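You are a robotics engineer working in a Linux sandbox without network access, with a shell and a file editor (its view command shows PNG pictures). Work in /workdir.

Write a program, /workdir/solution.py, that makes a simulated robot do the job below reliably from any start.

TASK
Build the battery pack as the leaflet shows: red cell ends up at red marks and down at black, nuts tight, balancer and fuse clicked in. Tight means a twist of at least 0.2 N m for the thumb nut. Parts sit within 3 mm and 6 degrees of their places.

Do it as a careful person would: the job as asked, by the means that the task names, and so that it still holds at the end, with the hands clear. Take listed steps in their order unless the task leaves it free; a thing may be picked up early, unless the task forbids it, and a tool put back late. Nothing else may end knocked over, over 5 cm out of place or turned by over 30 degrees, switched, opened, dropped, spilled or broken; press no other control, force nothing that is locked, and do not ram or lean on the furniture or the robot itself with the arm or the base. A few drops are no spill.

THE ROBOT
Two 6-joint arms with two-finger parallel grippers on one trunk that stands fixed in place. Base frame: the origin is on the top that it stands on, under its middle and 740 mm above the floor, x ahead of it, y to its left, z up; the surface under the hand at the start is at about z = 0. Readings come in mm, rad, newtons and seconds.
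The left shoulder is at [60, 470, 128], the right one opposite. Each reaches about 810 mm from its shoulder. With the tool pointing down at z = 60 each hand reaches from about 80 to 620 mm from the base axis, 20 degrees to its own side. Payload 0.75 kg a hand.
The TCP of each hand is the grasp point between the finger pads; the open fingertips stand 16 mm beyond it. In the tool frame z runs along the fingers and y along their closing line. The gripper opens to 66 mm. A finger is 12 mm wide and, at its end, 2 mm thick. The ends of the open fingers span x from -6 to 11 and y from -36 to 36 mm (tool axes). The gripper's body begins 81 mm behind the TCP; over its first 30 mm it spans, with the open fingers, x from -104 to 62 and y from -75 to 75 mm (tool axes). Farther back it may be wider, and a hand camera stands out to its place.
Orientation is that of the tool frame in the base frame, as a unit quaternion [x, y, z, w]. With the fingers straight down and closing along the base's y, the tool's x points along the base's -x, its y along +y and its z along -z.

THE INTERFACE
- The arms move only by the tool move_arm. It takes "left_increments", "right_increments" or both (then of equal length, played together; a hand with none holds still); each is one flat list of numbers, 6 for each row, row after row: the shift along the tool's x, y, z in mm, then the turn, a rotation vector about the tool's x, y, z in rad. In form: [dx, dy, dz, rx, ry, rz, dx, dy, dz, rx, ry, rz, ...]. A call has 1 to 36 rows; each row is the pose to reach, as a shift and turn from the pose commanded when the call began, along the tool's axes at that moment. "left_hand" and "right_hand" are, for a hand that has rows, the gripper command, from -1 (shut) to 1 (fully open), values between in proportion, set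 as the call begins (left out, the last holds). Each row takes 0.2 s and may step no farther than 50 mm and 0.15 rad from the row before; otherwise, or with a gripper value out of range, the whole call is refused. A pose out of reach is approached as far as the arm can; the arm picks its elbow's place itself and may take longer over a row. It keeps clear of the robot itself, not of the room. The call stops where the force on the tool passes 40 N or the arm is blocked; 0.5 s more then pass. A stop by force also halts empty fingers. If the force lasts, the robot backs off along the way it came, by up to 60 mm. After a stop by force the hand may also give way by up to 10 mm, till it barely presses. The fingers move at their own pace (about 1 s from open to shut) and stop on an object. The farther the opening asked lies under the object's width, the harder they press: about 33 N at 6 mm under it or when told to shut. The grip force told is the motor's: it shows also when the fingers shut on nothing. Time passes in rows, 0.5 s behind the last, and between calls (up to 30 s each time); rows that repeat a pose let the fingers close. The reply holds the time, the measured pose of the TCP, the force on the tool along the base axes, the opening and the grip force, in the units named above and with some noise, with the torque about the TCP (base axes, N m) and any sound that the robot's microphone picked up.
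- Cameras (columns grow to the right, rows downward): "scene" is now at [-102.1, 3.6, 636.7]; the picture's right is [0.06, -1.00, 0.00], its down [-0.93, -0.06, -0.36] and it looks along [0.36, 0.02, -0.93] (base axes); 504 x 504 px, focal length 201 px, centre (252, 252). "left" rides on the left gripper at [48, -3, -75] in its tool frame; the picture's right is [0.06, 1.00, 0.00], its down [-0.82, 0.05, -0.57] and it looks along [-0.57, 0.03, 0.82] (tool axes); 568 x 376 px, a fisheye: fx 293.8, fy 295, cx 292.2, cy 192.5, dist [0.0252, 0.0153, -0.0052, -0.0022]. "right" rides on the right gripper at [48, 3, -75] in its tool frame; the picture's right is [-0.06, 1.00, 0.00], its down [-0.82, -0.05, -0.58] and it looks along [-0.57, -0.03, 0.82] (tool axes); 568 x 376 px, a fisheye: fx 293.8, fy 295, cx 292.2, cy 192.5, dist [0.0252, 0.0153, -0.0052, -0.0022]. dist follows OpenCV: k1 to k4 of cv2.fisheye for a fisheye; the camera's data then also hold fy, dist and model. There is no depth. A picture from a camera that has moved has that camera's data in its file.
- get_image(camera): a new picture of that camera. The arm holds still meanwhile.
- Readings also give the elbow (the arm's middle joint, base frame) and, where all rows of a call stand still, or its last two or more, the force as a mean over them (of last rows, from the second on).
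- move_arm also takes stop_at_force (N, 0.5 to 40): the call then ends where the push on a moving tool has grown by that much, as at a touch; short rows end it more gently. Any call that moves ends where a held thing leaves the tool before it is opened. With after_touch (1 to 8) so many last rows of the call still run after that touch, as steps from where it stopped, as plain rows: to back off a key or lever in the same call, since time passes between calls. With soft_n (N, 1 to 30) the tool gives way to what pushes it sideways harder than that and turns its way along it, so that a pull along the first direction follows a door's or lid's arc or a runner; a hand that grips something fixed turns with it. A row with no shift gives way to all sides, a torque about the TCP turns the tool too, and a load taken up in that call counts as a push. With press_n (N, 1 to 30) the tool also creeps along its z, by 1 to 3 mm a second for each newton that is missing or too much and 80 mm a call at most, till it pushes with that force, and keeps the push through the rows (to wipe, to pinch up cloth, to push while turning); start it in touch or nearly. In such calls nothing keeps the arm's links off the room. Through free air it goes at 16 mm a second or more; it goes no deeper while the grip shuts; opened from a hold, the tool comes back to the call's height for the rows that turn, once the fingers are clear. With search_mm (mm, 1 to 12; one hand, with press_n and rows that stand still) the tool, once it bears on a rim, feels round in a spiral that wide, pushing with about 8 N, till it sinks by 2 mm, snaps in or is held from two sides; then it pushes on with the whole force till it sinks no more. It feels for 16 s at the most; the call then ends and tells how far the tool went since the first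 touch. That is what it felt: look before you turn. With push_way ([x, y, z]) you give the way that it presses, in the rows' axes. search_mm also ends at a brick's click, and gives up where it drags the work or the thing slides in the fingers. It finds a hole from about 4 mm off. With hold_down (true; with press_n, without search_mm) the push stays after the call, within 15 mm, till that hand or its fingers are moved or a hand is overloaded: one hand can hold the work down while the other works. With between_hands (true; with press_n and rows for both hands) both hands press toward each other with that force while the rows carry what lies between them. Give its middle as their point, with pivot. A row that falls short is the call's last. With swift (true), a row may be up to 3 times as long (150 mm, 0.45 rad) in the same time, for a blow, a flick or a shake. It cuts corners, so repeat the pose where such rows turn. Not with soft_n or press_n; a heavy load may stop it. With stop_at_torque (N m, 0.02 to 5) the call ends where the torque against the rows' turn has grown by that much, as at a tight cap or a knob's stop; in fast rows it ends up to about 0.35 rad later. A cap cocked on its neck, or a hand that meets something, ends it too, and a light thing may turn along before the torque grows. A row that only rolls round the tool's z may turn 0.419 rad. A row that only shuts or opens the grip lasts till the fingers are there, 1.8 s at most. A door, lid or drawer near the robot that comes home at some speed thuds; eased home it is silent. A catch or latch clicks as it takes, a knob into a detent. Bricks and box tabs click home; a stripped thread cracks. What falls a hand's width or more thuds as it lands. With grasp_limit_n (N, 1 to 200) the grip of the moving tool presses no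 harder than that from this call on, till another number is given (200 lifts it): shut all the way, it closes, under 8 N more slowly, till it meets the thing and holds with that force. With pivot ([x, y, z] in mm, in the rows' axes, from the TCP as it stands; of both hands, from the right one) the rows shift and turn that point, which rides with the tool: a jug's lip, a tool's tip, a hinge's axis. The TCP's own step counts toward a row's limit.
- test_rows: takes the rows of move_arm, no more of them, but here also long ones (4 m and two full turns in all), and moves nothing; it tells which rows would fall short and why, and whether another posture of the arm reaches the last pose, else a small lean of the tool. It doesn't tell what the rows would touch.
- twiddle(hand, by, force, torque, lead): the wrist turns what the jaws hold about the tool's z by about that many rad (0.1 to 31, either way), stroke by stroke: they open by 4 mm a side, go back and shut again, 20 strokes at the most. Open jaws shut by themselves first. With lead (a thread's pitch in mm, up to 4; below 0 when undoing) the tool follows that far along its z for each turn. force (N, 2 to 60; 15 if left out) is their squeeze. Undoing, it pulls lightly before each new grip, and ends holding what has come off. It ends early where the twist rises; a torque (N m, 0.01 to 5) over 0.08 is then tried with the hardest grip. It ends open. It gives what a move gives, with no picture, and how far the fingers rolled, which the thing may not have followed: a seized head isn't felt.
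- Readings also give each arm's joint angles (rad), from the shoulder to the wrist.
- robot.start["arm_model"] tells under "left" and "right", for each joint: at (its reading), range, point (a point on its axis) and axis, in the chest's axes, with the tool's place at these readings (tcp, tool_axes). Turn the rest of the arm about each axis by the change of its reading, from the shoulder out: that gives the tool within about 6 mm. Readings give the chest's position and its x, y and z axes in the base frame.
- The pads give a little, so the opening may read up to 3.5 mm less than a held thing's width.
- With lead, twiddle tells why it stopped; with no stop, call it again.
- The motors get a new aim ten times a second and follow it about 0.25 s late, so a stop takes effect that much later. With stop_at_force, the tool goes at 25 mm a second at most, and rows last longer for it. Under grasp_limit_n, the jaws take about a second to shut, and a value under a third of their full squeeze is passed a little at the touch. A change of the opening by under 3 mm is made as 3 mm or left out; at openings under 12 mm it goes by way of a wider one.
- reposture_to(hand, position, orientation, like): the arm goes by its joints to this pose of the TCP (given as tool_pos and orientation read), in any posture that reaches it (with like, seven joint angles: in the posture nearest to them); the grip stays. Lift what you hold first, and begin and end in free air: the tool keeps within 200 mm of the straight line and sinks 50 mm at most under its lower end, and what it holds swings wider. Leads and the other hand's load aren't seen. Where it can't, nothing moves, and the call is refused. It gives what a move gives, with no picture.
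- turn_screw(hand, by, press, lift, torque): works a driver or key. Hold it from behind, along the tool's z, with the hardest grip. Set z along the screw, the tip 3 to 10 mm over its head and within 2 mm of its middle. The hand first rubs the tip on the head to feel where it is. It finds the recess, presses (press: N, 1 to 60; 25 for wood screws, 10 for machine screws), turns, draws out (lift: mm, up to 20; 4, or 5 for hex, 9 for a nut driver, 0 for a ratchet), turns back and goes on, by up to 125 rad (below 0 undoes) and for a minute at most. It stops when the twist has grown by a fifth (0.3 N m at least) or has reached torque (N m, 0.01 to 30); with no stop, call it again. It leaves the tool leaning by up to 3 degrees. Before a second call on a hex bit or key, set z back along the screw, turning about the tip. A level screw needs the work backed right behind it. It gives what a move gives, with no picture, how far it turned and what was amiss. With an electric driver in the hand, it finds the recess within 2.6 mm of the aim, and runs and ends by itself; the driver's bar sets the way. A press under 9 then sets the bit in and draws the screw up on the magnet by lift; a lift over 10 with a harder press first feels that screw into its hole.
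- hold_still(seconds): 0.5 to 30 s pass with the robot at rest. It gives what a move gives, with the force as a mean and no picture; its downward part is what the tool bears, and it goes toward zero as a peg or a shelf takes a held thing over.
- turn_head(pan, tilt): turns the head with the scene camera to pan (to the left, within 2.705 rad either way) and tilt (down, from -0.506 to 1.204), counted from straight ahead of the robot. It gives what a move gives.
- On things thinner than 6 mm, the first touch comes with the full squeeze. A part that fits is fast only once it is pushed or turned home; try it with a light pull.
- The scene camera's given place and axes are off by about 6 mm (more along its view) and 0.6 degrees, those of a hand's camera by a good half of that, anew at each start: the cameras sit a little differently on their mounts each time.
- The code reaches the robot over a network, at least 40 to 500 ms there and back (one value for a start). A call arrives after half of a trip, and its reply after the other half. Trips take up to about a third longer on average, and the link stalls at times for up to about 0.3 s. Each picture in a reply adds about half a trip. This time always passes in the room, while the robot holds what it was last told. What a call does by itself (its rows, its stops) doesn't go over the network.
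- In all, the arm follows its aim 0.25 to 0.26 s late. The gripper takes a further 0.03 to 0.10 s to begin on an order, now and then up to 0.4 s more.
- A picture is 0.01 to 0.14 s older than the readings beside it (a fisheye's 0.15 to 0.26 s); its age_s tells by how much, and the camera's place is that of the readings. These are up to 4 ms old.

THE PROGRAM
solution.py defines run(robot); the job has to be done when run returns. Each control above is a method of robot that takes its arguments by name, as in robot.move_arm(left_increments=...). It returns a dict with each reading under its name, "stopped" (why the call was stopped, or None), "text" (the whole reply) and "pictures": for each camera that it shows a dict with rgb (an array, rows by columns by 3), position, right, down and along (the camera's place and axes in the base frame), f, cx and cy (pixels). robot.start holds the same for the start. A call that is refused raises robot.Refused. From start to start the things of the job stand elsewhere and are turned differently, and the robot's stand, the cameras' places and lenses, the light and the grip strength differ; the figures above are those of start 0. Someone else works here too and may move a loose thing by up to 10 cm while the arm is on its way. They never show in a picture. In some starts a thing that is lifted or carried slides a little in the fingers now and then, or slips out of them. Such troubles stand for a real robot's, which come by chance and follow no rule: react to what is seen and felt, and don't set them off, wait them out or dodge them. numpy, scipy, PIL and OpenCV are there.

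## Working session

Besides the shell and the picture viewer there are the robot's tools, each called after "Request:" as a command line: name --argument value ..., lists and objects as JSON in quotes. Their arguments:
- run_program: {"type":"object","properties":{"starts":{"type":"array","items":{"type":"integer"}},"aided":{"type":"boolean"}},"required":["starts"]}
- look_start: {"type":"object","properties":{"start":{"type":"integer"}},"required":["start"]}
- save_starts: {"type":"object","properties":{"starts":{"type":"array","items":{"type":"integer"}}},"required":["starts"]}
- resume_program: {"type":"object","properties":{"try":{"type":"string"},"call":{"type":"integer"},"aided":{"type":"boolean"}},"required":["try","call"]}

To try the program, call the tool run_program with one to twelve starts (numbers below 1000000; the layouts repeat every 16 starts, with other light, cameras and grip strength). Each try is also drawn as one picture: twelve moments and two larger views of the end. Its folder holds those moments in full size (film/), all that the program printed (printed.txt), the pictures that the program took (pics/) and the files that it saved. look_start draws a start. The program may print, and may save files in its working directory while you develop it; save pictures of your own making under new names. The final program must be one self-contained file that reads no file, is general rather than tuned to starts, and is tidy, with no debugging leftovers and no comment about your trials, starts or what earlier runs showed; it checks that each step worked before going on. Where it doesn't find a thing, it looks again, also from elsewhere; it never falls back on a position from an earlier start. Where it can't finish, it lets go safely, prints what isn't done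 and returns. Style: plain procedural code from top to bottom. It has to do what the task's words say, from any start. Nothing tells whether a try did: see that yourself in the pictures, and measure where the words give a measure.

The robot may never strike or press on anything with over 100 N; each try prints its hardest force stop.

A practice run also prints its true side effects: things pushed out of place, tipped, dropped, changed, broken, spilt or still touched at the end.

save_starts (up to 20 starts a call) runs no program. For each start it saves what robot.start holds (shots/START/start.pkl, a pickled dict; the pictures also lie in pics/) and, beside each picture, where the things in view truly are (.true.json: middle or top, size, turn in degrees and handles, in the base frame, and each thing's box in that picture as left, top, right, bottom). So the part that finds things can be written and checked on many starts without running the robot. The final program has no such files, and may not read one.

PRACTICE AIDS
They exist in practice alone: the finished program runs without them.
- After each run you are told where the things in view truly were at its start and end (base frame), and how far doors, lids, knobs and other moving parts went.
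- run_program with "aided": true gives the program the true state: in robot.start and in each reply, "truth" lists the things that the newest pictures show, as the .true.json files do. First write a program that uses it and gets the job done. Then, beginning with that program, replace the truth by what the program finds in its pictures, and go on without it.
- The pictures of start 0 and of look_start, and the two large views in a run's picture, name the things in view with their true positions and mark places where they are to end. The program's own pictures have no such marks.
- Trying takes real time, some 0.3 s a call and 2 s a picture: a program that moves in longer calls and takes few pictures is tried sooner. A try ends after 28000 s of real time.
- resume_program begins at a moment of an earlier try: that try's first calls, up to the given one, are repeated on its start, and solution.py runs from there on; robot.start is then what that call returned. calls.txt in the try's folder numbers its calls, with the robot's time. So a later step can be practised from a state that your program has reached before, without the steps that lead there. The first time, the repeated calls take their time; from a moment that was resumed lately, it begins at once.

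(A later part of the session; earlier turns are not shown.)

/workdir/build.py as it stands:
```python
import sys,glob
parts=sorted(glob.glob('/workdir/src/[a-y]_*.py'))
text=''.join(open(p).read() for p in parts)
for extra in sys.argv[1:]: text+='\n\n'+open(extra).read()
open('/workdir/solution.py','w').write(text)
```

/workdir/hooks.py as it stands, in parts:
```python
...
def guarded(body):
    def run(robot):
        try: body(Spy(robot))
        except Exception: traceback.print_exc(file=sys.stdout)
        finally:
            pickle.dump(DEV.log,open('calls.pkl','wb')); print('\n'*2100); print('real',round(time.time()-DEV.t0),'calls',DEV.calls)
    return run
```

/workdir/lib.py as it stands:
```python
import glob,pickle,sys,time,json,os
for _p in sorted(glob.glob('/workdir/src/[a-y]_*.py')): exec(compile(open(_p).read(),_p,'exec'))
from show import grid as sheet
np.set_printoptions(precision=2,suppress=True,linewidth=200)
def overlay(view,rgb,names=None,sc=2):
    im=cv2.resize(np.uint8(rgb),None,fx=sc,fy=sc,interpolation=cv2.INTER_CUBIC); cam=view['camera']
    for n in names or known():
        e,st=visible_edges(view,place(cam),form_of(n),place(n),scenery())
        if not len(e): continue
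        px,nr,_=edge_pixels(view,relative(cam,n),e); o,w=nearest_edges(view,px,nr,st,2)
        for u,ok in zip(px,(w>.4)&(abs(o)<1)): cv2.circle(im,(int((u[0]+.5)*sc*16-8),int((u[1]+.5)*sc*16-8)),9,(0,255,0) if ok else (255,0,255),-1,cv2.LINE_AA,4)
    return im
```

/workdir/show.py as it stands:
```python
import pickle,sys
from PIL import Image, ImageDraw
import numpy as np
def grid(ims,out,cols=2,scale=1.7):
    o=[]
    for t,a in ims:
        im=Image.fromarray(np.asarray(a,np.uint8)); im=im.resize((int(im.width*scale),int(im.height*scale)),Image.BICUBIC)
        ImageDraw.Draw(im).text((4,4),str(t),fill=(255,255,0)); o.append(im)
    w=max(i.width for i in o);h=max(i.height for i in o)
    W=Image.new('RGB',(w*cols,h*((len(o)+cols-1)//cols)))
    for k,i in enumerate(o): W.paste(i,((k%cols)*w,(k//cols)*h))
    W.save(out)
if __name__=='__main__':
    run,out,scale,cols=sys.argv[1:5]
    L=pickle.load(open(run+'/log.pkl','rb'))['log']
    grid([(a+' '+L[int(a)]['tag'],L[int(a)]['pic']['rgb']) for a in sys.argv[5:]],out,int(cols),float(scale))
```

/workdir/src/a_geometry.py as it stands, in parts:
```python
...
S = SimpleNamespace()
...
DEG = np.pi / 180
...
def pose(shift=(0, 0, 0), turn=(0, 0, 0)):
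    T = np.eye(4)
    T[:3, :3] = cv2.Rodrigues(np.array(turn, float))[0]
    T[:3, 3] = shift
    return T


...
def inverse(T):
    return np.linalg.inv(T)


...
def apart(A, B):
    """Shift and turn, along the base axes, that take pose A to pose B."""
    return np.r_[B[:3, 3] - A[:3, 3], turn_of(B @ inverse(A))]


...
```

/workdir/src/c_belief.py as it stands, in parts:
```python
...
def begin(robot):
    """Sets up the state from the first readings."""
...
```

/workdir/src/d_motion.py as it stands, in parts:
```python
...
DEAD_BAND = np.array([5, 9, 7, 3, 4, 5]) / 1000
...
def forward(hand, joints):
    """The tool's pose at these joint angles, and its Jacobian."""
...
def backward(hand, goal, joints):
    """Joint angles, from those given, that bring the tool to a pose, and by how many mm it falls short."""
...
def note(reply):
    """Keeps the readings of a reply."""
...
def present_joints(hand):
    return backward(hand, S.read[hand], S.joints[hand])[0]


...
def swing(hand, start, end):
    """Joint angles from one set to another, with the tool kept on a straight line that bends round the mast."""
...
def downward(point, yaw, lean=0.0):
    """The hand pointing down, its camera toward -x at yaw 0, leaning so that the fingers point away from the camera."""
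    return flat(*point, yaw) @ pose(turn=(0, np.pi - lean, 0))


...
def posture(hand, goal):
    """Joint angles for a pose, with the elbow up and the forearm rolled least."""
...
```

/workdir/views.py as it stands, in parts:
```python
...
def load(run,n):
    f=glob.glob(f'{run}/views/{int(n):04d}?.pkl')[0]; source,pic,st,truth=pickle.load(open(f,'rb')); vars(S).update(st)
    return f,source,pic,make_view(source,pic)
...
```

Request:
run_program --starts '[0,1,4,8]'

```text
start 0: the program ran to its end; ended at 232 s after 111 calls; force stops 0; side effects: bp cell5 is still touched; picture: runs/008_start0/film.png
truly, at the start (base frame, mm): pack base middle [205.0, 45.0, 58.0], turned -88.0 degrees; round cell middle [270.0, 328.0, 40.0], turned -113.0 degrees; round cell middle [238.0, 397.0, 40.0], turned -63.0 degrees; round cell middle [198.0, 301.0, 40.0], turned -13.0 degrees; round cell middle [250.0, 280.0, 40.0], turned 37.0 degrees; round cell middle [218.0, 349.0, 40.0], turned 87.0 degrees; round cell middle [290.0, 376.0, 40.0], turned 137.0 degrees; cell frame middle [45.0, 190.0, 12.0], turned -73.0 degrees; clamp bar middle [41.0, -235.0, 5.0], turned -83.0 degrees; cell link middle [148.0, -177.0, 15.0], turned -93.0 degrees; cell link middle [149.0, -249.0, 15.0], turned -89.0 degrees; cell link middle [149.0, -321.0, 15.0], turned -85.0 degrees; thumb nut middle [239.0, -293.0, 15.0], turned -90.0 degrees; thumb nut middle [204.0, -338.0, 15.0], turned -90.0 degrees; balancer module middle [228.0, -173.0, 30.0], turned -90.0 degrees; fuse middle [229.0, -236.0, 26.0], turned -90.0 degrees
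truly, at the end (base frame, mm): pack base middle [205.0, 45.0, 58.0], turned -88.0 degrees; round cell middle [227.0, 61.0, 50.0], turned -162.0 degrees; round cell middle [228.0, 31.0, 50.0], turned -111.0 degrees; round cell middle [224.0, 121.0, 50.0], turned -33.0 degrees; round cell middle [226.0, 91.0, 50.0], turned -10.0 degrees; round cell middle [229.0, 1.0, 50.0], turned 36.0 degrees; round cell middle [202.0, 60.0, 218.0], turned 30.0 degrees; cell frame middle [45.0, 190.0, 12.0], turned -73.0 degrees; clamp bar middle [41.0, -235.0, 5.0], turned -83.0 degrees; cell link middle [148.0, -177.0, 15.0], turned -93.0 degrees; cell link middle [149.0, -249.0, 15.0], turned -89.0 degrees; cell link middle [149.0, -321.0, 15.0], turned -85.0 degrees; thumb nut middle [239.0, -293.0, 15.0], turned -90.0 degrees; thumb nut middle [204.0, -338.0, 15.0], turned -90.0 degrees; balancer module middle [228.0, -173.0, 30.0], turned -90.0 degrees; fuse middle [229.0, -236.0, 26.0], turned -90.0 degrees
^^^^^^^^^^^^^^^^^^^^^^^^^^^^^^^^^^^^^^^^^^^^^^^^^^^^^^^^^^^^
  File "solution.py", line 1235, in g
    out=f(**k); DEV.calls+=1
           ~~~~~~~~~~~~^^
Refused: row 1 steps farther than a row can; nothing moved

















































































































































































































































































































































































































































































































































































































































































































































































































































































































































































































































































































































































































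



































































































































































































































































































































































































































































































































































































































































































































































































































































































































































real 354 calls 110

start 1: the program ran to its end; ended at 86 s after 30 calls; force stops 0; side effects: none; picture: runs/008_start1/film.png
truly, at the start (base frame, mm): pack base middle [225.0, 102.0, 58.0], turned -113.0 degrees; round cell middle [292.0, 347.0, 40.0], turned -103.0 degrees; round cell middle [250.0, 411.0, 40.0], turned -53.0 degrees; round cell middle [226.0, 309.0, 40.0], turned -3.0 degrees; round cell middle [281.0, 297.0, 40.0], turned 47.0 degrees; round cell middle [238.0, 360.0, 40.0], turned 97.0 degrees; round cell middle [304.0, 398.0, 40.0], turned 147.0 degrees; cell frame middle [89.0, 233.0, 12.0], turned -91.0 degrees; clamp bar middle [0.0, -180.0, 5.0], turned -72.0 degrees; cell link middle [148.0, -163.0, 15.0], turned -75.0 degrees; cell link middle [170.0, -231.0, 15.0], turned -71.0 degrees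; cell link middle [193.0, -299.0, 15.0], turned -67.0 degrees; thumb nut middle [270.0, -246.0, 15.0], turned -72.0 degrees; thumb nut middle [251.0, -299.0, 15.0], turned -72.0 degrees; balancer module middle [223.0, -135.0, 30.0], turned -72.0 degrees; fuse middle [243.0, -195.0, 26.0], turned -72.0 degrees
truly, at the end (base frame, mm): pack base middle [225.0, 102.0, 58.0], turned -113.0 degrees; round cell middle [293.0, 348.0, 40.0], turned -109.0 degrees; round cell middle [249.0, 411.0, 40.0], turned -53.0 degrees; round cell middle [274.0, 163.0, 50.0], turned -59.0 degrees; round cell middle [280.0, 297.0, 40.0], turned 47.0 degrees; round cell middle [237.0, 360.0, 40.0], turned 97.0 degrees; round cell middle [304.0, 398.0, 40.0], turned 147.0 degrees; cell frame middle [89.0, 233.0, 12.0], turned -91.0 degrees; clamp bar middle [0.0, -180.0, 5.0], turned -72.0 degrees; cell link middle [148.0, -163.0, 15.0], turned -75.0 degrees; cell link middle [170.0, -231.0, 15.0], turned -71.0 degrees; cell link middle [193.0, -299.0, 15.0], turned -67.0 degrees; thumb nut middle [270.0, -246.0, 15.0], turned -72.0 degrees; thumb nut middle [251.0, -299.0, 15.0], turned -72.0 degrees; balancer module middle [223.0, -135.0, 30.0], turned -72.0 degrees; fuse middle [243.0, -195.0, 26.0], turned -72.0 degrees
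ve l r2 {'left_hand': -1.0} t=83.1 p=[297.0, 349.6, 71.8] F=[3.7, 1.2, 5.0] gap=20.2  
   [30] move l r5  t=85.6 p=[296.6, 348.2, 97.1] F=[1.1, -0.1, 0.8] gap=0.0 stopped in row 5 (left hand): the held thing left the tool; the commanded pose is now the measured one stopped in row 5 (left hand): the held thing left the tool; the commanded pose is now the measured one
FAILED take



































































































































































































































































































































































































































































































































































































































































































































































































































































































































































































































































































































































































































































































































































































































































































































































































































































































































































































































































































































































































































































































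

















































































real 128 calls 30

start 4: the program ran to its end; ended at 208 s after 105 calls; force stops 0; side effects: bp cell5 is still touched; picture: runs/008_start4/film.png
truly, at the start (base frame, mm): pack base middle [174.0, 16.0, 58.0], turned -98.0 degrees; round cell middle [210.0, 306.0, 40.0], turned -83.0 degrees; round cell middle [148.0, 351.0, 40.0], turned -33.0 degrees; round cell middle [160.0, 248.0, 40.0], turned 17.0 degrees; round cell middle [216.0, 254.0, 40.0], turned 67.0 degrees; round cell middle [154.0, 300.0, 40.0], turned 117.0 degrees; round cell middle [204.0, 358.0, 40.0], turned 167.0 degrees; cell frame middle [51.0, 210.0, 12.0], turned -98.0 degrees; clamp bar middle [-4.0, -233.0, 5.0], turned -101.0 degrees; cell link middle [123.0, -214.0, 15.0], turned -72.0 degrees; cell link middle [149.0, -282.0, 15.0], turned -68.0 degrees; cell link middle [174.0, -349.0, 15.0], turned -64.0 degrees; thumb nut middle [249.0, -292.0, 15.0], turned -69.0 degrees; thumb nut middle [232.0, -346.0, 15.0], turned -69.0 degrees; balancer module middle [197.0, -183.0, 30.0], turned -69.0 degrees; fuse middle [219.0, -242.0, 26.0], turned -69.0 degrees
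truly, at the end (base frame, mm): pack base middle [174.0, 16.0, 58.0], turned -98.0 degrees; round cell middle [189.0, -32.0, 50.0], turned -114.0 degrees; round cell middle [193.0, -3.0, 50.0], turned -79.0 degrees; round cell middle [206.0, 87.0, 50.0], turned 1.0 degrees; round cell middle [201.0, 57.0, 50.0], turned 22.0 degrees; round cell middle [198.0, 27.0, 50.0], turned 102.0 degrees; round cell middle [184.0, 57.0, 216.0], turned 168.0 degrees; cell frame middle [51.0, 210.0, 12.0], turned -98.0 degrees; clamp bar middle [-4.0, -233.0, 5.0], turned -101.0 degrees; cell link middle [123.0, -214.0, 15.0], turned -72.0 degrees; cell link middle [149.0, -282.0, 15.0], turned -68.0 degrees; cell link middle [174.0, -349.0, 15.0], turned -64.0 degrees; thumb nut middle [249.0, -292.0, 15.0], turned -69.0 degrees; thumb nut middle [232.0, -346.0, 15.0], turned -69.0 degrees; balancer module middle [197.0, -183.0, 30.0], turned -69.0 degrees; fuse middle [219.0, -242.0, 26.0], turned -69.0 degrees
^^^^^^^^^^^^^^^^^^^^^^^^^^^^^^^^^^^^^^^^^^^^^^^^^^^^^^^^^^^^
  File "solution.py", line 1235, in g
    out=f(**k); DEV.calls+=1
           ~~~~~~~~~~~~^^
Refused: row 1 steps farther than a row can; nothing moved

















































































































































































































































































































































































































































































































































































































































































































































































































































































































































































































































































































































































































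



































































































































































































































































































































































































































































































































































































































































































































































































































































































































































real 324 calls 104

start 8: the program ran to its end; ended at 268 s after 111 calls; force stops 0; side effects: bp cell5 is still touched; picture: runs/008_start8/film.png
truly, at the start (base frame, mm): pack base middle [222.0, -15.0, 58.0], turned -87.0 degrees; round cell middle [198.0, 251.0, 40.0], turned -105.0 degrees; round cell middle [157.0, 315.0, 40.0], turned -55.0 degrees; round cell middle [130.0, 215.0, 40.0], turned -5.0 degrees; round cell middle [184.0, 201.0, 40.0], turned 45.0 degrees; round cell middle [143.0, 265.0, 40.0], turned 95.0 degrees; round cell middle [211.0, 301.0, 40.0], turned 145.0 degrees; cell frame middle [9.0, 228.0, 12.0], turned -69.0 degrees; clamp bar middle [-15.0, -217.0, 5.0], turned -101.0 degrees; cell link middle [199.0, -237.0, 15.0], turned -89.0 degrees; cell link middle [204.0, -308.0, 15.0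], turned -85.0 degrees; cell link middle [208.0, -380.0, 15.0], turned -81.0 degrees; thumb nut middle [296.0, -348.0, 15.0], turned -86.0 degrees; thumb nut middle [264.0, -395.0, 15.0], turned -86.0 degrees; balancer module middle [279.0, -228.0, 30.0], turned -86.0 degrees; fuse middle [283.0, -291.0, 26.0], turned -86.0 degrees
truly, at the end (base frame, mm): pack base middle [222.0, -15.0, 58.0], turned -87.0 degrees; round cell middle [243.0, 2.0, 50.0], turned -119.0 degrees; round cell middle [245.0, -28.0, 50.0], turned 87.0 degrees; round cell middle [239.0, 62.0, 50.0], turned -2.0 degrees; round cell middle [241.0, 32.0, 50.0], turned 18.0 degrees; round cell middle [247.0, -58.0, 50.0], turned 84.0 degrees; round cell middle [199.0, 41.0, 218.0], turned 58.0 degrees; cell frame middle [9.0, 228.0, 12.0], turned -69.0 degrees; clamp bar middle [-15.0, -217.0, 5.0], turned -101.0 degrees; cell link middle [199.0, -237.0, 15.0], turned -89.0 degrees; cell link middle [204.0, -308.0, 15.0], turned -85.0 degrees; cell link middle [208.0, -380.0, 15.0], turned -81.0 degrees; thumb nut middle [296.0, -348.0, 15.0], turned -86.0 degrees; thumb nut middle [264.0, -395.0, 15.0], turned -86.0 degrees; balancer module middle [279.0, -228.0, 30.0], turned -86.0 degrees; fuse middle [283.0, -291.0, 26.0], turned -86.0 degrees
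^^^^^^^^^^^^^^^^^^^^^^^^^^^^^^^^^^^^^^^^^^^^^^^^^^^^^^^^^^^^
  File "solution.py", line 1235, in g
    out=f(**k); DEV.calls+=1
           ~~~~~~~~~~~~^^
Refused: row 1 steps farther than a row can; nothing moved





















































































































































































































































































































































































































































































































































































































































































































































































































































































































































































































































































































































































































































































































































































































































































































































































































































































































































































































































































































































































































































































































































































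real 401 calls 110
```

```bash
cd /workdir && sed -i "s/print('\\\\n'\*2100)/print(' '*2100)/" hooks.py && grep -n "2100" hooks.py | cut -c1-150; grep -v '^\s*$' runs/008_start0/printed.txt | cut -c1-200 | sed -n '1,32p'; echo ...;  grep -v '^\s*$' runs/008_start0/printed.txt | cut -c1-260 | tail -42
```

```text
53:            pickle.dump(DEV.log,open('calls.pkl','wb')); print(' '*2100); print('real',round(time.time()-DEV.t0),'calls',DEV.calls)
   <0> bar: 0.99  step [ 0.4 -2.2 -0.2 -0.1 -0.   0.1] (0.1s)
   <0> parts tray: 0.88  step [-2.3  1.   6.1  0.1 -0.9 -0.4] (0.1s)
   <0> base: 0.91  step [-3.5  0.2  3.3  0.3  0.   0.1] (0.6s)
   <0> cell tray: 0.71  step [ 1.5  0.3 -0.9 -0.1 -0.1 -0.2] (0.3s)
   <0> frame: 0.99  step [ 0.6 -0.3 -1.2 -0.1 -0.1 -0. ] (0.2s)
   <0> leaflet: 0.76  step [-0.1  0.6 -1.4  0.1  0.2 -0.2] (0.1s)
   [1] move r r12 {'right_hand': 1.0} t=17.4 p=[217.7, -251.8, 244.1] F=[4.9, 6.6, 3.2] gap=65.9  
   <2> parts tray: 0.85  step [-12.5   0.8   3.    0.7   2.7   1.5] (0.3s)
   <2> base: 0.82  step [ 0.   0.5  3.8  0.3 -0.2 -0.2] (0.3s)
   <2> bar: out of sight
   <2> balancer: 0.43 NOT SEEN step [-0.  0.  0.  0.  0. -0.] (0.1s)
   <2> fuse: 0.47 NOT SEEN step [-0.  0.  0.  0.  0. -0.] (0.1s)
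   <2> nut 1: 0.82  step [ 0.2  0.2 -0.2 -0.  -0.  -1. ] (0.1s)
   <2> nut 2: 0.61  step [ 0.7 -0.  -0.1  0.  -0.   1.5] (0.1s)
   [3] move l r13 {'left_hand': 1.0} t=30.4 p=[275.8, 326.8, 214.5] F=[6.2, -5.6, 1.9] gap=65.9  
   <4> cell tray: 0.99  step [ 0.7 14.3 -0.3  2.5 -0.7  1.3] (0.4s)
   <4> base: 0.94  step [-1.8 -1.4  2.5 -0.  -0.1 -0. ] (0.3s)
   <4> frame: 1.00  step [-0.  -0.1  0.2  0.   0.1  0. ] (0.1s)
   <4> cell 1: 0.97  step [-0.4 -0.6 -0.2 -0.1  0.2 -0. ] (0.1s)
   <4> cell 2: 0.80  step [ 0.9 -0.1 -0.1 -0.2 -0.8  0. ] (0.1s)
   <4> cell 3: 0.81  step [ 0.3  0.1 -0.2  0.4 -0.2  0. ] (0.1s)
   <4> cell 4: 0.80  step [-0.  -0.4 -0.1 -0.2  0.3 -0. ] (0.1s)
   <4> cell 5: 0.99  step [-0.8 -0.  -0.2 -0.1  0.8  0. ] (0.1s)
   <4> cell 6: 0.87  step [ 0.5  0.9 -0.2  0.5 -0.3  0. ] (0.1s)
== mark survey call 4 t=30.4 real=66
--- 0 cell 1 left 21 0.0 left 0.0
   [5] move r r15  t=36.1 p=[229.8, -382.3, 202.5] F=[4.3, 3.9, 3.5] gap=65.9  
   [6] move l r14 {'left_hand': 0.1212121212121211} t=40.1 p=[202.7, 301.6, 132.3] F=[0.2, 0.0, 2.8] gap=37.0  
   <7> cell tray: 0.81  step [ 3.8 -4.4  0.7 -1.1 -0.6 -0.4] (0.4s)
   <7> cell 1: 0.78  step [ 0.2 -0.  -0.1 -0.5 -0.1 -0. ] (0.0s)
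   [8] move l r4  t=42.3 p=[202.2, 298.3, 99.1] F=[-1.0, -2.1, 3.3] gap=37.0  
   <9> cell tray: 0.80  step [-0.4 -0.6 -0.2  0.1  0.1 -0.2] (0.2s)
...
--- 5 cell 6 left 21 0.0 right 0.0
   [102] move l r16 {'left_hand': 0.1212121212121211} t=215.6 p=[294.8, 372.2, 138.7] F=[1.0, -1.4, 3.3] gap=37.0  
   <103> cell tray: 0.84  step [-8.5  9.4 -2.8  2.1  1.9 -0.4] (0.3s)
   <103> cell 6: 0.77  step [ 0.3 -0.3 -0.5 -0.4 -0.4 -0. ] (0.0s)
   [104] move l r4  t=217.8 p=[292.8, 376.7, 98.3] F=[1.3, 1.5, 2.7] gap=37.0  
   <105> cell tray: 0.79  step [-1.   0.1 -0.2 -0.1  0.1 -0.3] (0.4s)
   <105> cell 6: 0.65  step [ 0.1 -0.5 -0.5 -0.5  0.2 -0. ] (0.0s)
   [106] move l r2  t=219.7 p=[292.0, 376.4, 96.6] F=[4.3, -4.4, 1.2] gap=37.0  
   [107] move l r6 {'stop_at_force': 15} t=221.7 p=[290.3, 378.7, 72.2] F=[0.3, -1.2, 3.1] gap=37.0  
grip miss [ 1.7 -0.4 -1.5  0.1 -0.2 -0.1]
   [108] move l r2 {'left_hand': -1.0} t=223.0 p=[290.7, 379.0, 71.9] F=[0.6, -1.8, 4.3] gap=20.0  
   [109] move l r5  t=224.7 p=[289.5, 379.7, 97.9] F=[0.3, -1.8, -6.3] gap=20.0  
   [110] move l r36  t=232.1 p=[183.5, 87.1, 225.8] F=[-2.9, 5.7, -1.1] gap=20.0  
Traceback (most recent call last):
  File "solution.py", line 1263, in run
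    try: body(Spy(robot))
         ~~~~^^^^^^^^^^^^
  File "solution.py", line 1288, in body
    if not step(i): break
           ~~~~^^^
  File "solution.py", line 1274, in step
    if a is not b and not hand_over(name,a,b): print('FAILED handover'); return
                          ~~~~~~~~~^^^^^^^^^^
  File "solution.py", line 1131, in hand_over
    travel(giver, offer)
    ~~~~~~^^^^^^^^^^^^^^
  File "solution.py", line 1022, in travel
    return play(hand, path, **options)
  File "solution.py", line 777, in play
    stopped = send(hand, aims + aims[-1:], **options)
  File "solution.py", line 765, in send
    return note(S.robot.move_arm(**{hand + "_increments": np.round(rows, 5).ravel().tolist()}, **options))
                ~~~~~~~~~~~~~~~~^^^^^^^^^^^^^^^^^^^^^^^^^^^^^^^^^^^^^^^^^^^^^^^^^^^^^^^^^^^^^^^^^^^^^^^^^
  File "solution.py", line 1235, in g
    out=f(**k); DEV.calls+=1
Refused: row 1 steps farther than a row can; nothing moved
real 354 calls 110
```

```bash
cd /workdir && for k in 0 4 8; do grep -E '^(line up|grip miss|offsets|seated|---)' runs/008_start$k/printed.txt | cut -c1-110 | head -40; done | awk '{printf "%s | ", $0} /seated/{print ""}' | sed 's/  */ /g' | cut -c1-520; cat > an6.py <<'E'
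from lib import *
L=pickle.load(open('runs/008_start0/calls.pkl','rb'))
print(L[-2][3]['left_joint angles'],L[-1][3]['left_joint angles']); print(L[-1][3]['text'])
r=np.reshape(L[-1][2]['left_increments'],(-1,6)); print(r[-5:])
E
python3 an6.py
```

```text
--- 0 cell 1 left 21 0.0 left 0.0 | grip miss [ 0.9 -0.3 -0.5 0.4 -0.1 -0.3] | line up 2.38 [-0.2 -2.2 0.8 -0.1 -0.2 -0.2] | line up 1.86 [ 2. -0.4 -0.1 0. 0.2 -0.2] | line up 2.3 [-2.4 0.5 -1. 0.2 -0.1 0. ] | line up 2.06 [ 1.3 -1.1 2.8 -0.3 -0.1 -0.1] | line up 2.64 [ 0.5 2.3 -1.6 0.1 0. 0.5] | line up 2.38 [-0.9 -2.1 0.4 -0.1 -0.1 -0.2] | offsets [ 0.1 -0.4 -2.8 0.1 -0.4 -2.9 0.1 -0.4 -2.8 0.1 -0.4 -2.9] | seated [-0.1 -0.2 -2.5 -0.5 -0.2 0. ] | 
--- 1 cell 5 left 21 0.0 left 0.0 | grip miss [ 0.9 -0.9 -0.1 0.3 -0.1 0.2] | line up 2.85 [-2.2 -1.5 -1. 0. 0.1 -0.5] | line up 2.4 [ 1.7 -1.1 0.5 -0.2 -0.2 -0.1] | line up 1.3 [ 0.2 0.8 -0.4 0.3 0.3 0.4] | offsets [ 0.7 -0.2 0.2 0.7 -0.3 0.1 0.6 -0.3 0.1 0.6 -0.4 0. ] | seated [ 0.2 0.1 -2.5 -0.1 -0. -0. ] | 
--- 2 cell 2 left 21 0.0 left 0.0 | grip miss [-2. -0.3 -0.8 -0.1 0.2 0. ] | line up 3.51 [-2.2 -2.2 1.8 -0.1 0.4 0.2] | line up 1.18 [ 0.6 0.5 -2.3 0.3 0.1 -0.4] | offsets [ 0.4 -0.6 0.9 0.4 -0.6 0.9 0.4 -0.6 0.8 0.4 -0.6 0.8] | seated [ 0.6 0.3 -2.7 0. -0.4 0. ] | 
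--- 3 cell 4 left 21 0.0 left 0.0 | grip miss [-2.2 0. 0.4 -0. 0.3 -0.2] | line up 2.19 [-1.3 -1.7 0.4 -0.1 -0.1 -0.3] | line up 0.78 [ 0.5 -0.5 -0.7 0. 0. -0.3] | offsets [0.2 0.1 0.5 0.2 0. 0.5 0.2 0.1 0.1 0.2 0. 0.2] | seated [ 0.2 0.3 -2.2 -0.2 -0. -0. ] | 
--- 4 cell 3 left 21 0.0 left 0.0 | grip miss [ 0.2 -0.4 -0.4 0.2 0.3 0.3] | line up 3.65 [-2.2 -3. 0.8 -0. -0.1 -0.1] | line up 1.13 [-0.4 1.1 2.1 -0.2 0.1 -0.1] | offsets [-0.2 -1. -0.9 -0.2 -1. -0.9 -0.2 -1. -1. -0.2 -1. -1. ] | seated [ 0.1 0. -2.2 -0.7 0.3 0. ] | 
--- 5 cell 6 left 21 0.0 right 0.0 | grip miss [ 1.7 -0.4 -1.5 0.1 -0.2 -0.1] | --- 0 cell 1 left 21 0.0 left 0.0 | grip miss [ 0.2 1. -0.1 -0.3 0.2 -0.1] | line up 2.12 [ 1.6 -1.2 -1.2 0.2 -0.2 0.1] | line up 0.75 [ 0.1 -0.7 0.8 -0. 0.3 -0.3] | offsets [ 0.4 -0.5 -1. 0.3 -0.5 -1.2 0.4 -0.4 -1.1 0.3 -0.4 -1.2] | seated [-0.1 -0.2 -3.2 -0.2 0.2 0. ] | 
--- 1 cell 2 left 21 0.0 left 0.0 | grip miss [-0.6 -0. -1.3 0.1 0.1 0.2] | line up 1.2 [-0.7 -0.7 0.8 -0.1 0.2 -0. ] | offsets [-0.1 -0.4 1.1 -0. -0.4 1.2 -0.1 -0.5 0.9 -0. -0.5 1.1] | seated [ 1. 0. -2.9 -0.2 -0.5 0. ] | 
--- 2 cell 5 left 21 0.0 left 0.0 | grip miss [-1.2 -0.5 0.4 0. 0.1 -0.3] | line up 2.36 [-2.5 -0.2 0.7 0.3 -0.2 -0.7] | line up 1.02 [ 1. -0.5 -3.4 0.2 0. 0. ] | offsets [ 0.9 -0.8 -0.4 0.9 -0.8 -0.3 0.9 -0.8 -0.7 0.9 -0.8 -0.6] | seated [ 0.6 0.2 -2.9 0.2 0. 0. ] | 
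--- 3 cell 4 left 21 0.0 left 0.0 | grip miss [-1.5 1.9 -0.3 0. -0.2 0.3] | line up 2.43 [-2.5 -0.9 1. 0.1 -0.3 -0.5] | line up 0.77 [-0.2 -0.5 -0.4 -0.1 0.3 0.3] | offsets [-0.4 -0.1 -1.1 -0.5 -0. -1.1 -0.5 -0.1 -1. -0.5 -0.1 -1. ] | seated [-0.1 0.6 -1.9 -0.6 -0.1 -0. ] | 
--- 4 cell 3 left 21 0.0 left 0.0 | grip miss [ 0.8 0.7 -0.2 -0. 0.1 0.5] | line up 3.26 [-3. -0.2 -1.6 0.2 0.2 -0.2] | line up 1.47 [ 1. -0.9 -1.6 -0.2 -0.1 0. ] | line up 1.39 [0. 1.1 2.2 0.2 0.2 0. ] | offsets [-0.3 -0.6 -1. -0.3 -0.6 -1. -0.3 -0.6 -1. -0.3 -0.6 -1. ] | seated [ 0.3 0.7 -1.6 -0.3 -0. 0. ] | 
--- 5 cell 6 left 21 0.0 right 0.0 | grip miss [-1.2 0.2 -1.4 0.3 -0.1 0.1] | --- 0 cell 1 left 21 0.0 left 0.0 | grip miss [-1.1 2.4 -1.4 0.3 0.1 -0.1] | line up 1.75 [-1.3 -0.2 -1.3 0.3 0.4 -0.1] | line up 1.18 [ 0.1 1.3 0.3 -0.2 -0.1 -0.1] | offsets [-0.9 1.9 -1.4 -0.9 1.9 -1.9 -0.9 1.9 -1.1 -0.9 1.9 -1.6] | seated [ 0.1 0.1 -2.6 -0.2 -0.2 0. ] | 
--- 1 cell 5 left 21 0.0 left 0.0 | grip miss [-1.7 -0.9 -1. -0.2 -0.1 -0.3] | line up 2.23 [-1.9 -0. -6. 0.5 0.1 0.3] | line up 1.38 [-0.9 1.2 2. -0.4 0. -0.5] | offsets [-0.2 -0. 0.6 -0.3 0. 0.3 -0.2 0.1 0.8 -0.3 0.1 0.5] | seated [ 0.2 0. -2.6 -0.3 -0.1 0. ] | 
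--- 2 cell 2 left 21 1.0 left 1.0 | grip miss [-1.5 1.6 0.4 -0. -0. -0.3] | line up 2.04 [-1.4 -1.1 -0.7 0.2 0.3 0.3] | line up 2.02 [-0.5 1.1 -1.9 0.5 0.2 -0.3] | line up 3.59 [ 1.7 -2.3 -0.6 -0.5 -0.4 0.2] | line up 4.02 [-1.6 2.7 -1.4 0.6 0.4 0.1] | line up 3.27 [-0.5 -2.7 2.5 -0.6 -0.2 0. ] | line up 1.53 [0.3 1.2 0.8 0.2 0.2 0.1] | offsets [-0.2 0.2 -1. -0.1 0.1 -1.1 -0.3 0.1 -1. -0.2 0. -1. ] | seated [ 0.2 -0.3 -2.5 -0.7 -0.3 -0. ] | 
--- 3 cell 4 left 21 0.0 left 0.0 | grip miss [ 0.7 0.6 0.3 0.1 -0.2 -0.4] | line up 1.83 [-1.3 -0.9 0. -0.2 0.2 0.2] | line up 1.46 [-0.6 0.9 -0.3 0.2 0.2 0.1] | line up 0.83 [ 0.5 0.2 0.6 -0.1 -0.3 -0.1] | offsets [-0.1 0.4 -1.8 -0.1 0.5 -1.7 -0.1 0.4 -1.6 -0.2 0.4 -1.6] | seated [-0. 0.8 -2.2 -0.9 -1. -0. ] | 
--- 4 cell 3 left 21 0.0 left 0.0 | grip miss [-1.6 0.3 -2. 0.1 0.2 -0.3] | line up 2.19 [-1.8 -0.3 -0.1 -0. 0.3 -0.3] | line up 1.25 [-0.1 0.5 -5.6 0.7 0.1 0.1] | offsets [ 0.3 -0.2 -1.2 0.3 -0.2 -1.3 0.3 -0.3 -1.1 0.3 -0.2 -1.2] | seated [ 0.3 -0.7 -2.1 -0.1 0.2 0. ] | 
--- 5 cell 6 left 21 0.0 right 0.0 | grip miss [-0.4 -0.2 -0.4 0.1 0.2 0.3] | 
[0.405, -0.269, 0.0, 2.307, -0.04, 1.098, 0.03] [1.271, -0.349, 0.0, 2.473, -3.063, 0.316, 2.546]
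time_s: 232.1
left_tool_pos: [183.5, 87.1, 225.8]
left_orientation: [0.608, 0.497, -0.218, 0.579]
left_contact_force: [-2.9, 5.7, -1.1]
left_wrist_torque: [0.23, 0.03, 0.03]
left_finger_gap: 20.0
left_grasp_force: 32.5
left_joint angles: [1.271, -0.349, 0.0, 2.473, -3.063, 0.316, 2.546]
left_elbow: [46.0, 515.2, 429.9]
left hand out of reach, approached as far as the arm can: row 31 (row 31: joint 4 at its end (1 is at the shoulder); short by 5.0 mm and 0.052 rad)
right_tool_pos: [228.8, -384.3, 201.2]
right_orientation: [-0.011, 1.0, 0.012, -0.019]
right_contact_force: [-0.4, -0.5, -0.6]
right_wrist_torque: [-0.01, 0.0, 0.0]
right_finger_gap: 65.9
right_grasp_force: 0.0
right_joint angles: [0.429, -0.548, 0.0, 2.166, 0.038, 1.548, 0.405]
right_elbow: [-35.9, -514.0, 415.0]
left joints allow a turn about the tool's z of: [5.585, -0.524]
chest position: [0.0, 0.1, 128.0]
chest axes: [[1.0, 0.0, 0.0], [0.0, 1.0, 0.0], [0.0, 0.0, 1.0]]
head pan, tilt: [0.063, 1.201]
[[ -19.74 -325.7  -144.43    0.37   -1.5     1.18]
 [ -20.31 -337.36 -145.95    0.43   -1.54    1.22]
 [ -20.9  -348.99 -147.47    0.49   -1.59    1.26]
 [ -21.5  -360.61 -148.98    0.56   -1.63    1.3 ]
 [ -21.5  -360.61 -148.98    0.56   -1.63    1.3 ]]
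```

```bash
cd /workdir && export OMP_NUM_THREADS=1 && cat > an7.py <<'E'
from lib import *
run,k=sys.argv[1],sys.argv[2]
L=pickle.load(open(f'runs/{run}_start{k}/calls.pkl','rb'))
class R: start=pickle.load(open(f'shots/{k}/start.pkl','rb'))
begin(R); h='left'; cmd=S.read[h].copy(); qc=present_joints(h)
np.set_printoptions(precision=1,formatter={'float':lambda x:f'{x:6.1f}'})
for n,f,kw,out in L[:int(sys.argv[3])]:
    if h+'_increments' not in kw: continue
    r=np.reshape(kw[h+'_increments'],(-1,6)); note(out); q=present_joints(h)
    qs=[qc]
    for row in r: qs.append(backward(h,cmd@pose(row[:3],row[3:]),qs[-1] if len(r)<12 else qs[-1])[0])
    cmd=cmd@pose(r[-1,:3],r[-1,3:]); qc=backward(h,cmd,q)[0]
    last=qs[-1]-qs[max(0,len(qs)-3)]
    print(f'{n:3d} r{len(r):2d}',(qc-q)*1000,'  last',np.clip(last*1000,-99,99),'STOP' if out['stopped'] else '')
    if out['stopped']: cmd=S.read[h].copy(); qc=q
E
python3 an7.py 008 0 48
```

```text
  3 r13 [  -3.5   -4.4   10.7   -3.6   -3.1   -6.3]   last [   0.0    0.0    0.0    0.0    0.0    0.0] 
  6 r14 [  -0.6   13.4   -4.0    2.8    9.8   -1.5]   last [  -0.2   28.9   26.0   -0.6  -36.9    9.1] 
  8 r 4 [  -9.7   11.9    0.4    7.7    6.2  -10.6]   last [  -5.0   16.6   28.0   10.1  -50.6   -7.7] 
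 10 r 2 [  -2.5    7.1   -0.1    8.9    5.3  -14.5]   last [  12.3    1.4    3.1   -7.9   -4.5   -3.6] 
 11 r 6 [  -7.6   13.2   -3.7    8.0    7.8  -11.3]   last [  -0.9   10.1   11.0    1.1  -22.6   -0.8] 
 12 r 2 [  -5.0   12.0   -3.1    2.6    8.2   -4.0]   last [   0.0    0.0    0.0    0.0    0.0    0.0] 
 13 r 5 [  -0.7   -0.3  -14.3    1.3   10.5    0.9]   last [   0.0  -11.2  -14.1    0.2   25.3   -0.3] 
 14 r14 [   3.0    0.4   14.6    5.5   -1.7    8.2]   last [   0.1   25.0   81.3   -0.6  -99.0    2.7] 
 16 r 4 [   5.7   -0.4   12.2    9.7   -6.6    7.2]   last [   1.0    2.1   20.6    2.2  -27.0    4.2] 
 18 r 9 [   2.8    6.4    3.2   14.4   -0.7   -1.9]   last [   1.3    2.3    1.8    0.8   -2.0    1.3] 
 19 r 9 [   6.4    6.7    6.9   12.7   -1.9    1.3]   last [   1.3    2.3    1.8    0.8   -2.0    1.3] 
 20 r 9 [   4.7    6.6   -0.7   12.9    2.5   -4.3]   last [   1.3    2.3    1.8    0.8   -2.0    1.3] 
 21 r 9 [   0.6    4.9    4.7   12.4    0.4   -2.6]   last [   1.3    2.3    1.8    0.8   -2.0    1.3] 
 22 r 9 [   2.9    7.3    0.2   11.3    0.9   -2.2]   last [   1.3    2.3    1.8    0.8   -2.0    1.3] 
 23 r 9 [   3.1    8.9    3.2   14.6   -2.3   -1.2]   last [   1.3    2.3    1.8    0.8   -2.0    1.3] 
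 24 r 7 [  -0.2    3.1    8.6   12.9   -5.8   -2.2]   last [   0.1    5.8    7.9    0.6  -13.4    0.5] 
 26 r 2 [   0.3    3.6    4.2    7.2    1.0   -1.0]   last [   0.0    0.0    0.0    0.0    0.0    0.0] 
 27 r 5 [   0.3  -11.8  -13.5    9.7    6.5   -8.2]   last [  -0.1  -11.4  -23.9    0.2   35.3   -0.7] 
 29 r13 [  -4.0    7.3    7.4   -4.7   -1.7    5.7]   last [   0.5   28.2   25.4   -0.5  -43.6    0.5] 
 31 r 4 [   5.5    7.3    9.7   -6.3   -2.2    7.4]   last [   2.8   23.1   30.9  -12.2  -46.6    6.5] 
 33 r 2 [   2.4    8.8    6.8    1.3    1.5  -11.0]   last [  -0.7    2.9    0.5   12.5   -0.8  -16.0] 
 34 r 6 [  -3.3   13.9    2.0   -3.7    3.1   -1.0]   last [  -1.0   10.8    9.5    0.1  -20.1   -1.5] 
 35 r 2 [  -4.4    7.7    3.9   -2.2    0.2   -2.9]   last [   0.0    0.0    0.0    0.0    0.0    0.0] 
 36 r 5 [  -1.5   -0.8   -9.6   -2.0   -1.7   -2.4]   last [   0.1  -11.0  -12.8    0.4   23.9   -0.7] 
 37 r17 [  -0.4   -4.0    9.7    9.3    2.1    3.9]   last [  -0.3   19.2   84.1   -0.5  -99.0    3.3] 
 39 r 3 [   5.6   -2.2   10.2    9.2   -0.3    0.3]   last [   4.9    4.1   19.4   -5.6  -29.1   17.9] 
 41 r 9 [   6.7    1.3    4.1   13.0   -1.6    0.5]   last [   1.3    2.3    1.8    0.8   -1.9    1.3] 
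 42 r 9 [   3.3    5.1   -1.2   15.7    4.6    2.9]   last [   1.3    2.3    1.8    0.8   -1.9    1.3] 
 43 r 7 [  -8.3    5.8    3.6   15.2   -0.1   -1.2]   last [  -0.3    5.1    6.8    0.5  -10.7    1.3] 
 45 r 2 [  -7.0    0.5    6.4   12.8   -8.1   -0.6]   last [   0.0    0.0    0.0    0.0    0.0    0.0] 
 46 r 5 [  -7.1  -15.0  -10.4   10.9    1.3   -8.8]   last [  -0.2   -9.0  -24.6    0.3   33.6   -1.7] 
 48 r15 [  -9.9   13.5   -2.6   -2.4    6.2   -1.9]   last [   0.7   27.8   27.5   -0.9  -45.2    5.5] 
 50 r 4 [  -8.7   13.4   -5.3   -6.5   12.9    5.1]   last [  -2.5   25.9   30.3  -10.0  -45.8    2.7] 
 52 r 2 [  -8.5    9.9  -14.2   -0.6   11.2   -7.4]   last [  -0.0    3.4  -17.2   10.3   11.2  -14.8] 
 53 r 6 [  -4.7    7.1    4.4   -2.0    4.0   -4.5]   last [  -0.3   11.1   12.2   -1.6  -24.8    0.1] 
 54 r 2 [  -3.6    7.8   -0.3   -4.1    9.1   -0.5]   last [   0.0    0.0    0.0    0.0    0.0    0.0] 
 55 r 5 [  -2.6   -3.9  -10.4   -0.3    9.5    1.1]   last [   0.1  -11.4  -14.7    0.5   26.1   -1.0] 
 56 r21 [  -0.2    0.6    3.3   10.1   -0.1    0.2]   last [   0.1   21.8   99.0   -0.3  -99.0    3.0] 
 58 r 3 [   3.2  -22.0    4.6    9.0   -4.7    6.4]   last [   5.5   -8.7   38.7   -9.7  -54.9   13.5] 
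 60 r 9 [   4.7    2.9    0.9   14.9    0.4    1.9]   last [   1.3    2.3    1.7    0.8   -1.9    1.3] 
 61 r 7 [  -4.4    5.4    5.2   11.1   -3.4   -8.8]   last [  -1.4    4.3    8.2   -0.4  -11.5   -0.7] 
 63 r 2 [  -3.5   -0.3    5.0    9.6   -6.2   -7.6]   last [   0.0    0.0    0.0    0.0    0.0    0.0] 
 64 r 5 [  -3.1  -20.3   -8.8    9.4   -2.4   -5.6]   last [  -0.2   -5.2  -29.0    0.2   34.2   -1.5] 
 66 r16 [  -3.1   11.5    4.0    0.7   -0.5   -0.9]   last [   0.8   28.4   24.0   -1.1  -34.4    5.6] 
 68 r 4 [   1.9   11.2    4.9   -3.5    0.7    1.4]   last [   3.8   26.8   26.6   -7.4  -40.4    2.3] 
 70 r 2 [  -8.8   10.0   -9.7   -0.1    4.3   -3.8]   last [ -26.0    8.0  -20.1   25.8   16.3  -22.5] 
```

```bash
cd /workdir && export OMP_NUM_THREADS=1 && cat > exp4.py <<'E'
def body(robot):
    begin(robot); h='left'; rng=np.random.default_rng(1)
    cmd=[S.read[h].copy()]
    def raw(aims):
        rows=[apart(np.eye(4),inverse(cmd[0])@forward(h,a)[0]) for a in aims]; rows=np.round(rows,5)
        note(robot.r.move_arm(left_increments=rows.ravel().tolist())); cmd[0]=cmd[0]@pose(rows[-1,:3],rows[-1,3:]); return present_joints(h)
    q0=posture(h,downward((220,60,150),-80*DEG)); q=raw(swing(h,present_joints(h),q0))
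    log=[]
    for style,n in(('all1',36),('all2',36),('all4',36),('one',48)):
        for i in range(n):
            step=rng.uniform(2.2,5,6)*DEAD_BAND*np.where(q>q0,-1,1)
            if style=='one': step*=np.eye(6)[i%3]
            aim=q+step; k=int(style[3:] or 1)
            q2=raw([q]+[q+step*(j+1)/k for j in range(k)]+[aim]); log.append((style,q-q0,step,aim-q2)); q=q2
    pickle.dump(log,open('steps.pkl','wb'))
run=guarded(body)
E
python3 build.py hooks.py exp4.py; cat > an8.py <<'E'
from lib import *
np.set_printoptions(precision=1)
for d in sorted(glob.glob(f'runs/{sys.argv[1]}_start*')):
    L=pickle.load(open(d+'/steps.pkl','rb')); print(d)
    for style in dict.fromkeys(l[0] for l in L):
        st=np.array([l[2] for l in L if l[0]==style])*1000; lag=np.array([l[3] for l in L if l[0]==style])*1000
        out=[]
        for j in range(6):
            m=(st[:,j]!=0)
            if not m.any(): continue
            A=np.c_[np.ones(m.sum()),np.sign(st[m,j]),st[m,j]-np.sign(st[m,j])*abs(st[m,j]).mean()]; c=np.linalg.lstsq(A,lag[m,j],rcond=None)[0]
            out.append(f'[{c[0]:.1f} b{c[1]:.1f} k{c[2]:.2f} sd{(lag[m,j]-A@c).std():.1f}]')
        print(style,*out)
E
```

```text
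(no output)
```

Request:
run_program --starts '[0,4]'

```text
start 0: the program ran to its end; ended at 236 s after 157 calls; force stops 0; side effects: none; picture: runs/009_start0/film.png
truly, at the start (base frame, mm): pack base middle [205.0, 45.0, 58.0], turned -88.0 degrees; round cell middle [270.0, 328.0, 40.0], turned -113.0 degrees; round cell middle [238.0, 397.0, 40.0], turned -63.0 degrees; round cell middle [198.0, 301.0, 40.0], turned -13.0 degrees; round cell middle [250.0, 280.0, 40.0], turned 37.0 degrees; round cell middle [218.0, 349.0, 40.0], turned 87.0 degrees; round cell middle [290.0, 376.0, 40.0], turned 137.0 degrees; cell frame middle [45.0, 190.0, 12.0], turned -73.0 degrees; clamp bar middle [41.0, -235.0, 5.0], turned -83.0 degrees; cell link middle [148.0, -177.0, 15.0], turned -93.0 degrees; cell link middle [149.0, -249.0, 15.0], turned -89.0 degrees; cell link middle [149.0, -321.0, 15.0], turned -85.0 degrees; thumb nut middle [239.0, -293.0, 15.0], turned -90.0 degrees; thumb nut middle [204.0, -338.0, 15.0], turned -90.0 degrees; balancer module middle [228.0, -173.0, 30.0], turned -90.0 degrees; fuse middle [229.0, -236.0, 26.0], turned -90.0 degrees
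truly, at the end (base frame, mm): pack base middle [205.0, 45.0, 58.0], turned -88.0 degrees; round cell middle [270.0, 328.0, 40.0], turned -113.0 degrees; round cell middle [238.0, 397.0, 40.0], turned -63.0 degrees; round cell middle [198.0, 301.0, 40.0], turned -13.0 degrees; round cell middle [250.0, 280.0, 40.0], turned 37.0 degrees; round cell middle [218.0, 349.0, 40.0], turned 87.0 degrees; round cell middle [290.0, 376.0, 40.0], turned 137.0 degrees; cell frame middle [45.0, 190.0, 12.0], turned -73.0 degrees; clamp bar middle [41.0, -235.0, 5.0], turned -83.0 degrees; cell link middle [148.0, -177.0, 15.0], turned -93.0 degrees; cell link middle [149.0, -249.0, 15.0], turned -89.0 degrees; cell link middle [149.0, -321.0, 15.0], turned -85.0 degrees; thumb nut middle [239.0, -293.0, 15.0], turned -90.0 degrees; thumb nut middle [204.0, -338.0, 15.0], turned -90.0 degrees; balancer module middle [228.0, -173.0, 30.0], turned -90.0 degrees; fuse middle [229.0, -236.0, 26.0], turned -90.0 degrees
                                                                                                                                                                                                                                                                                                                                                                                                                                                                                                                                                                                                                                                                                                                                                                                                                                                                                                                                                                                                                                                                                                                                                                                                                                                                                                                                                                                                                                  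                                                                                                                                                                                                                                                                                                                                                                                                                                                                                                                                                                                                                                                                                                                                                  
real 213 calls 0

start 4: the program ran to its end; ended at 221 s after 157 calls; force stops 0; side effects: none; picture: runs/009_start4/film.png
truly, at the start (base frame, mm): pack base middle [174.0, 16.0, 58.0], turned -98.0 degrees; round cell middle [210.0, 306.0, 40.0], turned -83.0 degrees; round cell middle [148.0, 351.0, 40.0], turned -33.0 degrees; round cell middle [160.0, 248.0, 40.0], turned 17.0 degrees; round cell middle [216.0, 254.0, 40.0], turned 67.0 degrees; round cell middle [154.0, 300.0, 40.0], turned 117.0 degrees; round cell middle [204.0, 358.0, 40.0], turned 167.0 degrees; cell frame middle [51.0, 210.0, 12.0], turned -98.0 degrees; clamp bar middle [-4.0, -233.0, 5.0], turned -101.0 degrees; cell link middle [123.0, -214.0, 15.0], turned -72.0 degrees; cell link middle [149.0, -282.0, 15.0], turned -68.0 degrees; cell link middle [174.0, -349.0, 15.0], turned -64.0 degrees; thumb nut middle [249.0, -292.0, 15.0], turned -69.0 degrees; thumb nut middle [232.0, -346.0, 15.0], turned -69.0 degrees; balancer module middle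 [197.0, -183.0, 30.0], turned -69.0 degrees; fuse middle [219.0, -242.0, 26.0], turned -69.0 degrees
truly, at the end (base frame, mm): pack base middle [174.0, 16.0, 58.0], turned -98.0 degrees; round cell middle [210.0, 306.0, 40.0], turned -83.0 degrees; round cell middle [148.0, 351.0, 40.0], turned -33.0 degrees; round cell middle [160.0, 248.0, 40.0], turned 17.0 degrees; round cell middle [216.0, 254.0, 40.0], turned 67.0 degrees; round cell middle [154.0, 300.0, 40.0], turned 117.0 degrees; round cell middle [204.0, 358.0, 40.0], turned 167.0 degrees; cell frame middle [51.0, 210.0, 12.0], turned -98.0 degrees; clamp bar middle [-4.0, -233.0, 5.0], turned -101.0 degrees; cell link middle [123.0, -214.0, 15.0], turned -72.0 degrees; cell link middle [149.0, -282.0, 15.0], turned -68.0 degrees; cell link middle [174.0, -349.0, 15.0], turned -64.0 degrees; thumb nut middle [249.0, -292.0, 15.0], turned -69.0 degrees; thumb nut middle [232.0, -346.0, 15.0], turned -69.0 degrees; balancer module middle [197.0, -183.0, 30.0], turned -69.0 degrees; fuse middle [219.0, -242.0, 26.0], turned -69.0 degrees
                                                                                                                                                                                                                                                                                                                                                                                                                                                                                                                                                                                                                                                                                                                                                                                                                                                                                                                                                                                                                                                                                                                                                                                                                                                                                                                            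                                                                                                                                                                                                                                                                                                                                                                                                                                                                                                                                                                                                                                                                                                                                                                                                                                                        
real 201 calls 0
```

```bash
cd /workdir && OMP_NUM_THREADS=1 python3 an8.py 009
```

```text
runs/009_start0
all1 [-2.8 b5.2 k0.08 sd2.1] [-6.1 b11.6 k-0.07 sd3.9] [-0.9 b6.7 k0.25 sd5.6] [5.9 b5.9 k-0.01 sd1.8] [-0.6 b2.2 k-0.40 sd3.4] [-3.7 b5.9 k0.23 sd2.4]
all2 [-2.2 b6.4 k0.07 sd2.4] [-6.1 b11.7 k-0.02 sd2.6] [-0.2 b6.4 k-0.12 sd4.7] [5.7 b5.7 k-0.00 sd1.9] [-1.9 b2.0 k0.27 sd3.8] [-3.5 b4.7 k0.13 sd3.4]
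all4 [-2.6 b6.4 k0.07 sd1.9] [-5.6 b11.4 k-0.11 sd2.5] [-1.0 b7.3 k0.01 sd3.6] [5.7 b5.7 k0.30 sd2.3] [-0.9 b0.8 k0.11 sd3.6] [-3.5 b5.8 k-0.16 sd2.4]
one [-2.5 b5.3 k-0.06 sd1.7] [-3.9 b12.6 k0.08 sd2.4] [-3.7 b6.3 k-0.14 sd3.9]
runs/009_start4
all1 [-2.3 b4.3 k-0.16 sd1.8] [-5.3 b11.4 k0.13 sd2.6] [0.9 b7.1 k0.29 sd4.0] [8.0 b0.6 k-0.01 sd1.9] [-2.6 b1.1 k0.23 sd3.2] [-3.6 b4.7 k-0.01 sd2.6]
all2 [-2.4 b4.9 k-0.01 sd2.3] [-3.8 b11.3 k0.00 sd2.8] [-1.6 b6.4 k0.18 sd4.1] [7.5 b1.5 k0.04 sd2.0] [-0.4 b1.9 k0.21 sd3.5] [-3.5 b4.8 k0.15 sd3.1]
all4 [-2.8 b5.0 k-0.09 sd1.6] [-3.0 b11.3 k-0.01 sd1.8] [-3.2 b7.7 k0.05 sd3.1] [7.4 b1.2 k0.07 sd2.4] [0.0 b1.6 k-0.10 sd3.0] [-3.9 b5.6 k-0.07 sd3.1]
one [-2.5 b4.8 k-0.42 sd1.6] [-1.9 b12.7 k-0.07 sd2.5] [-5.6 b7.1 k0.13 sd4.4]
```

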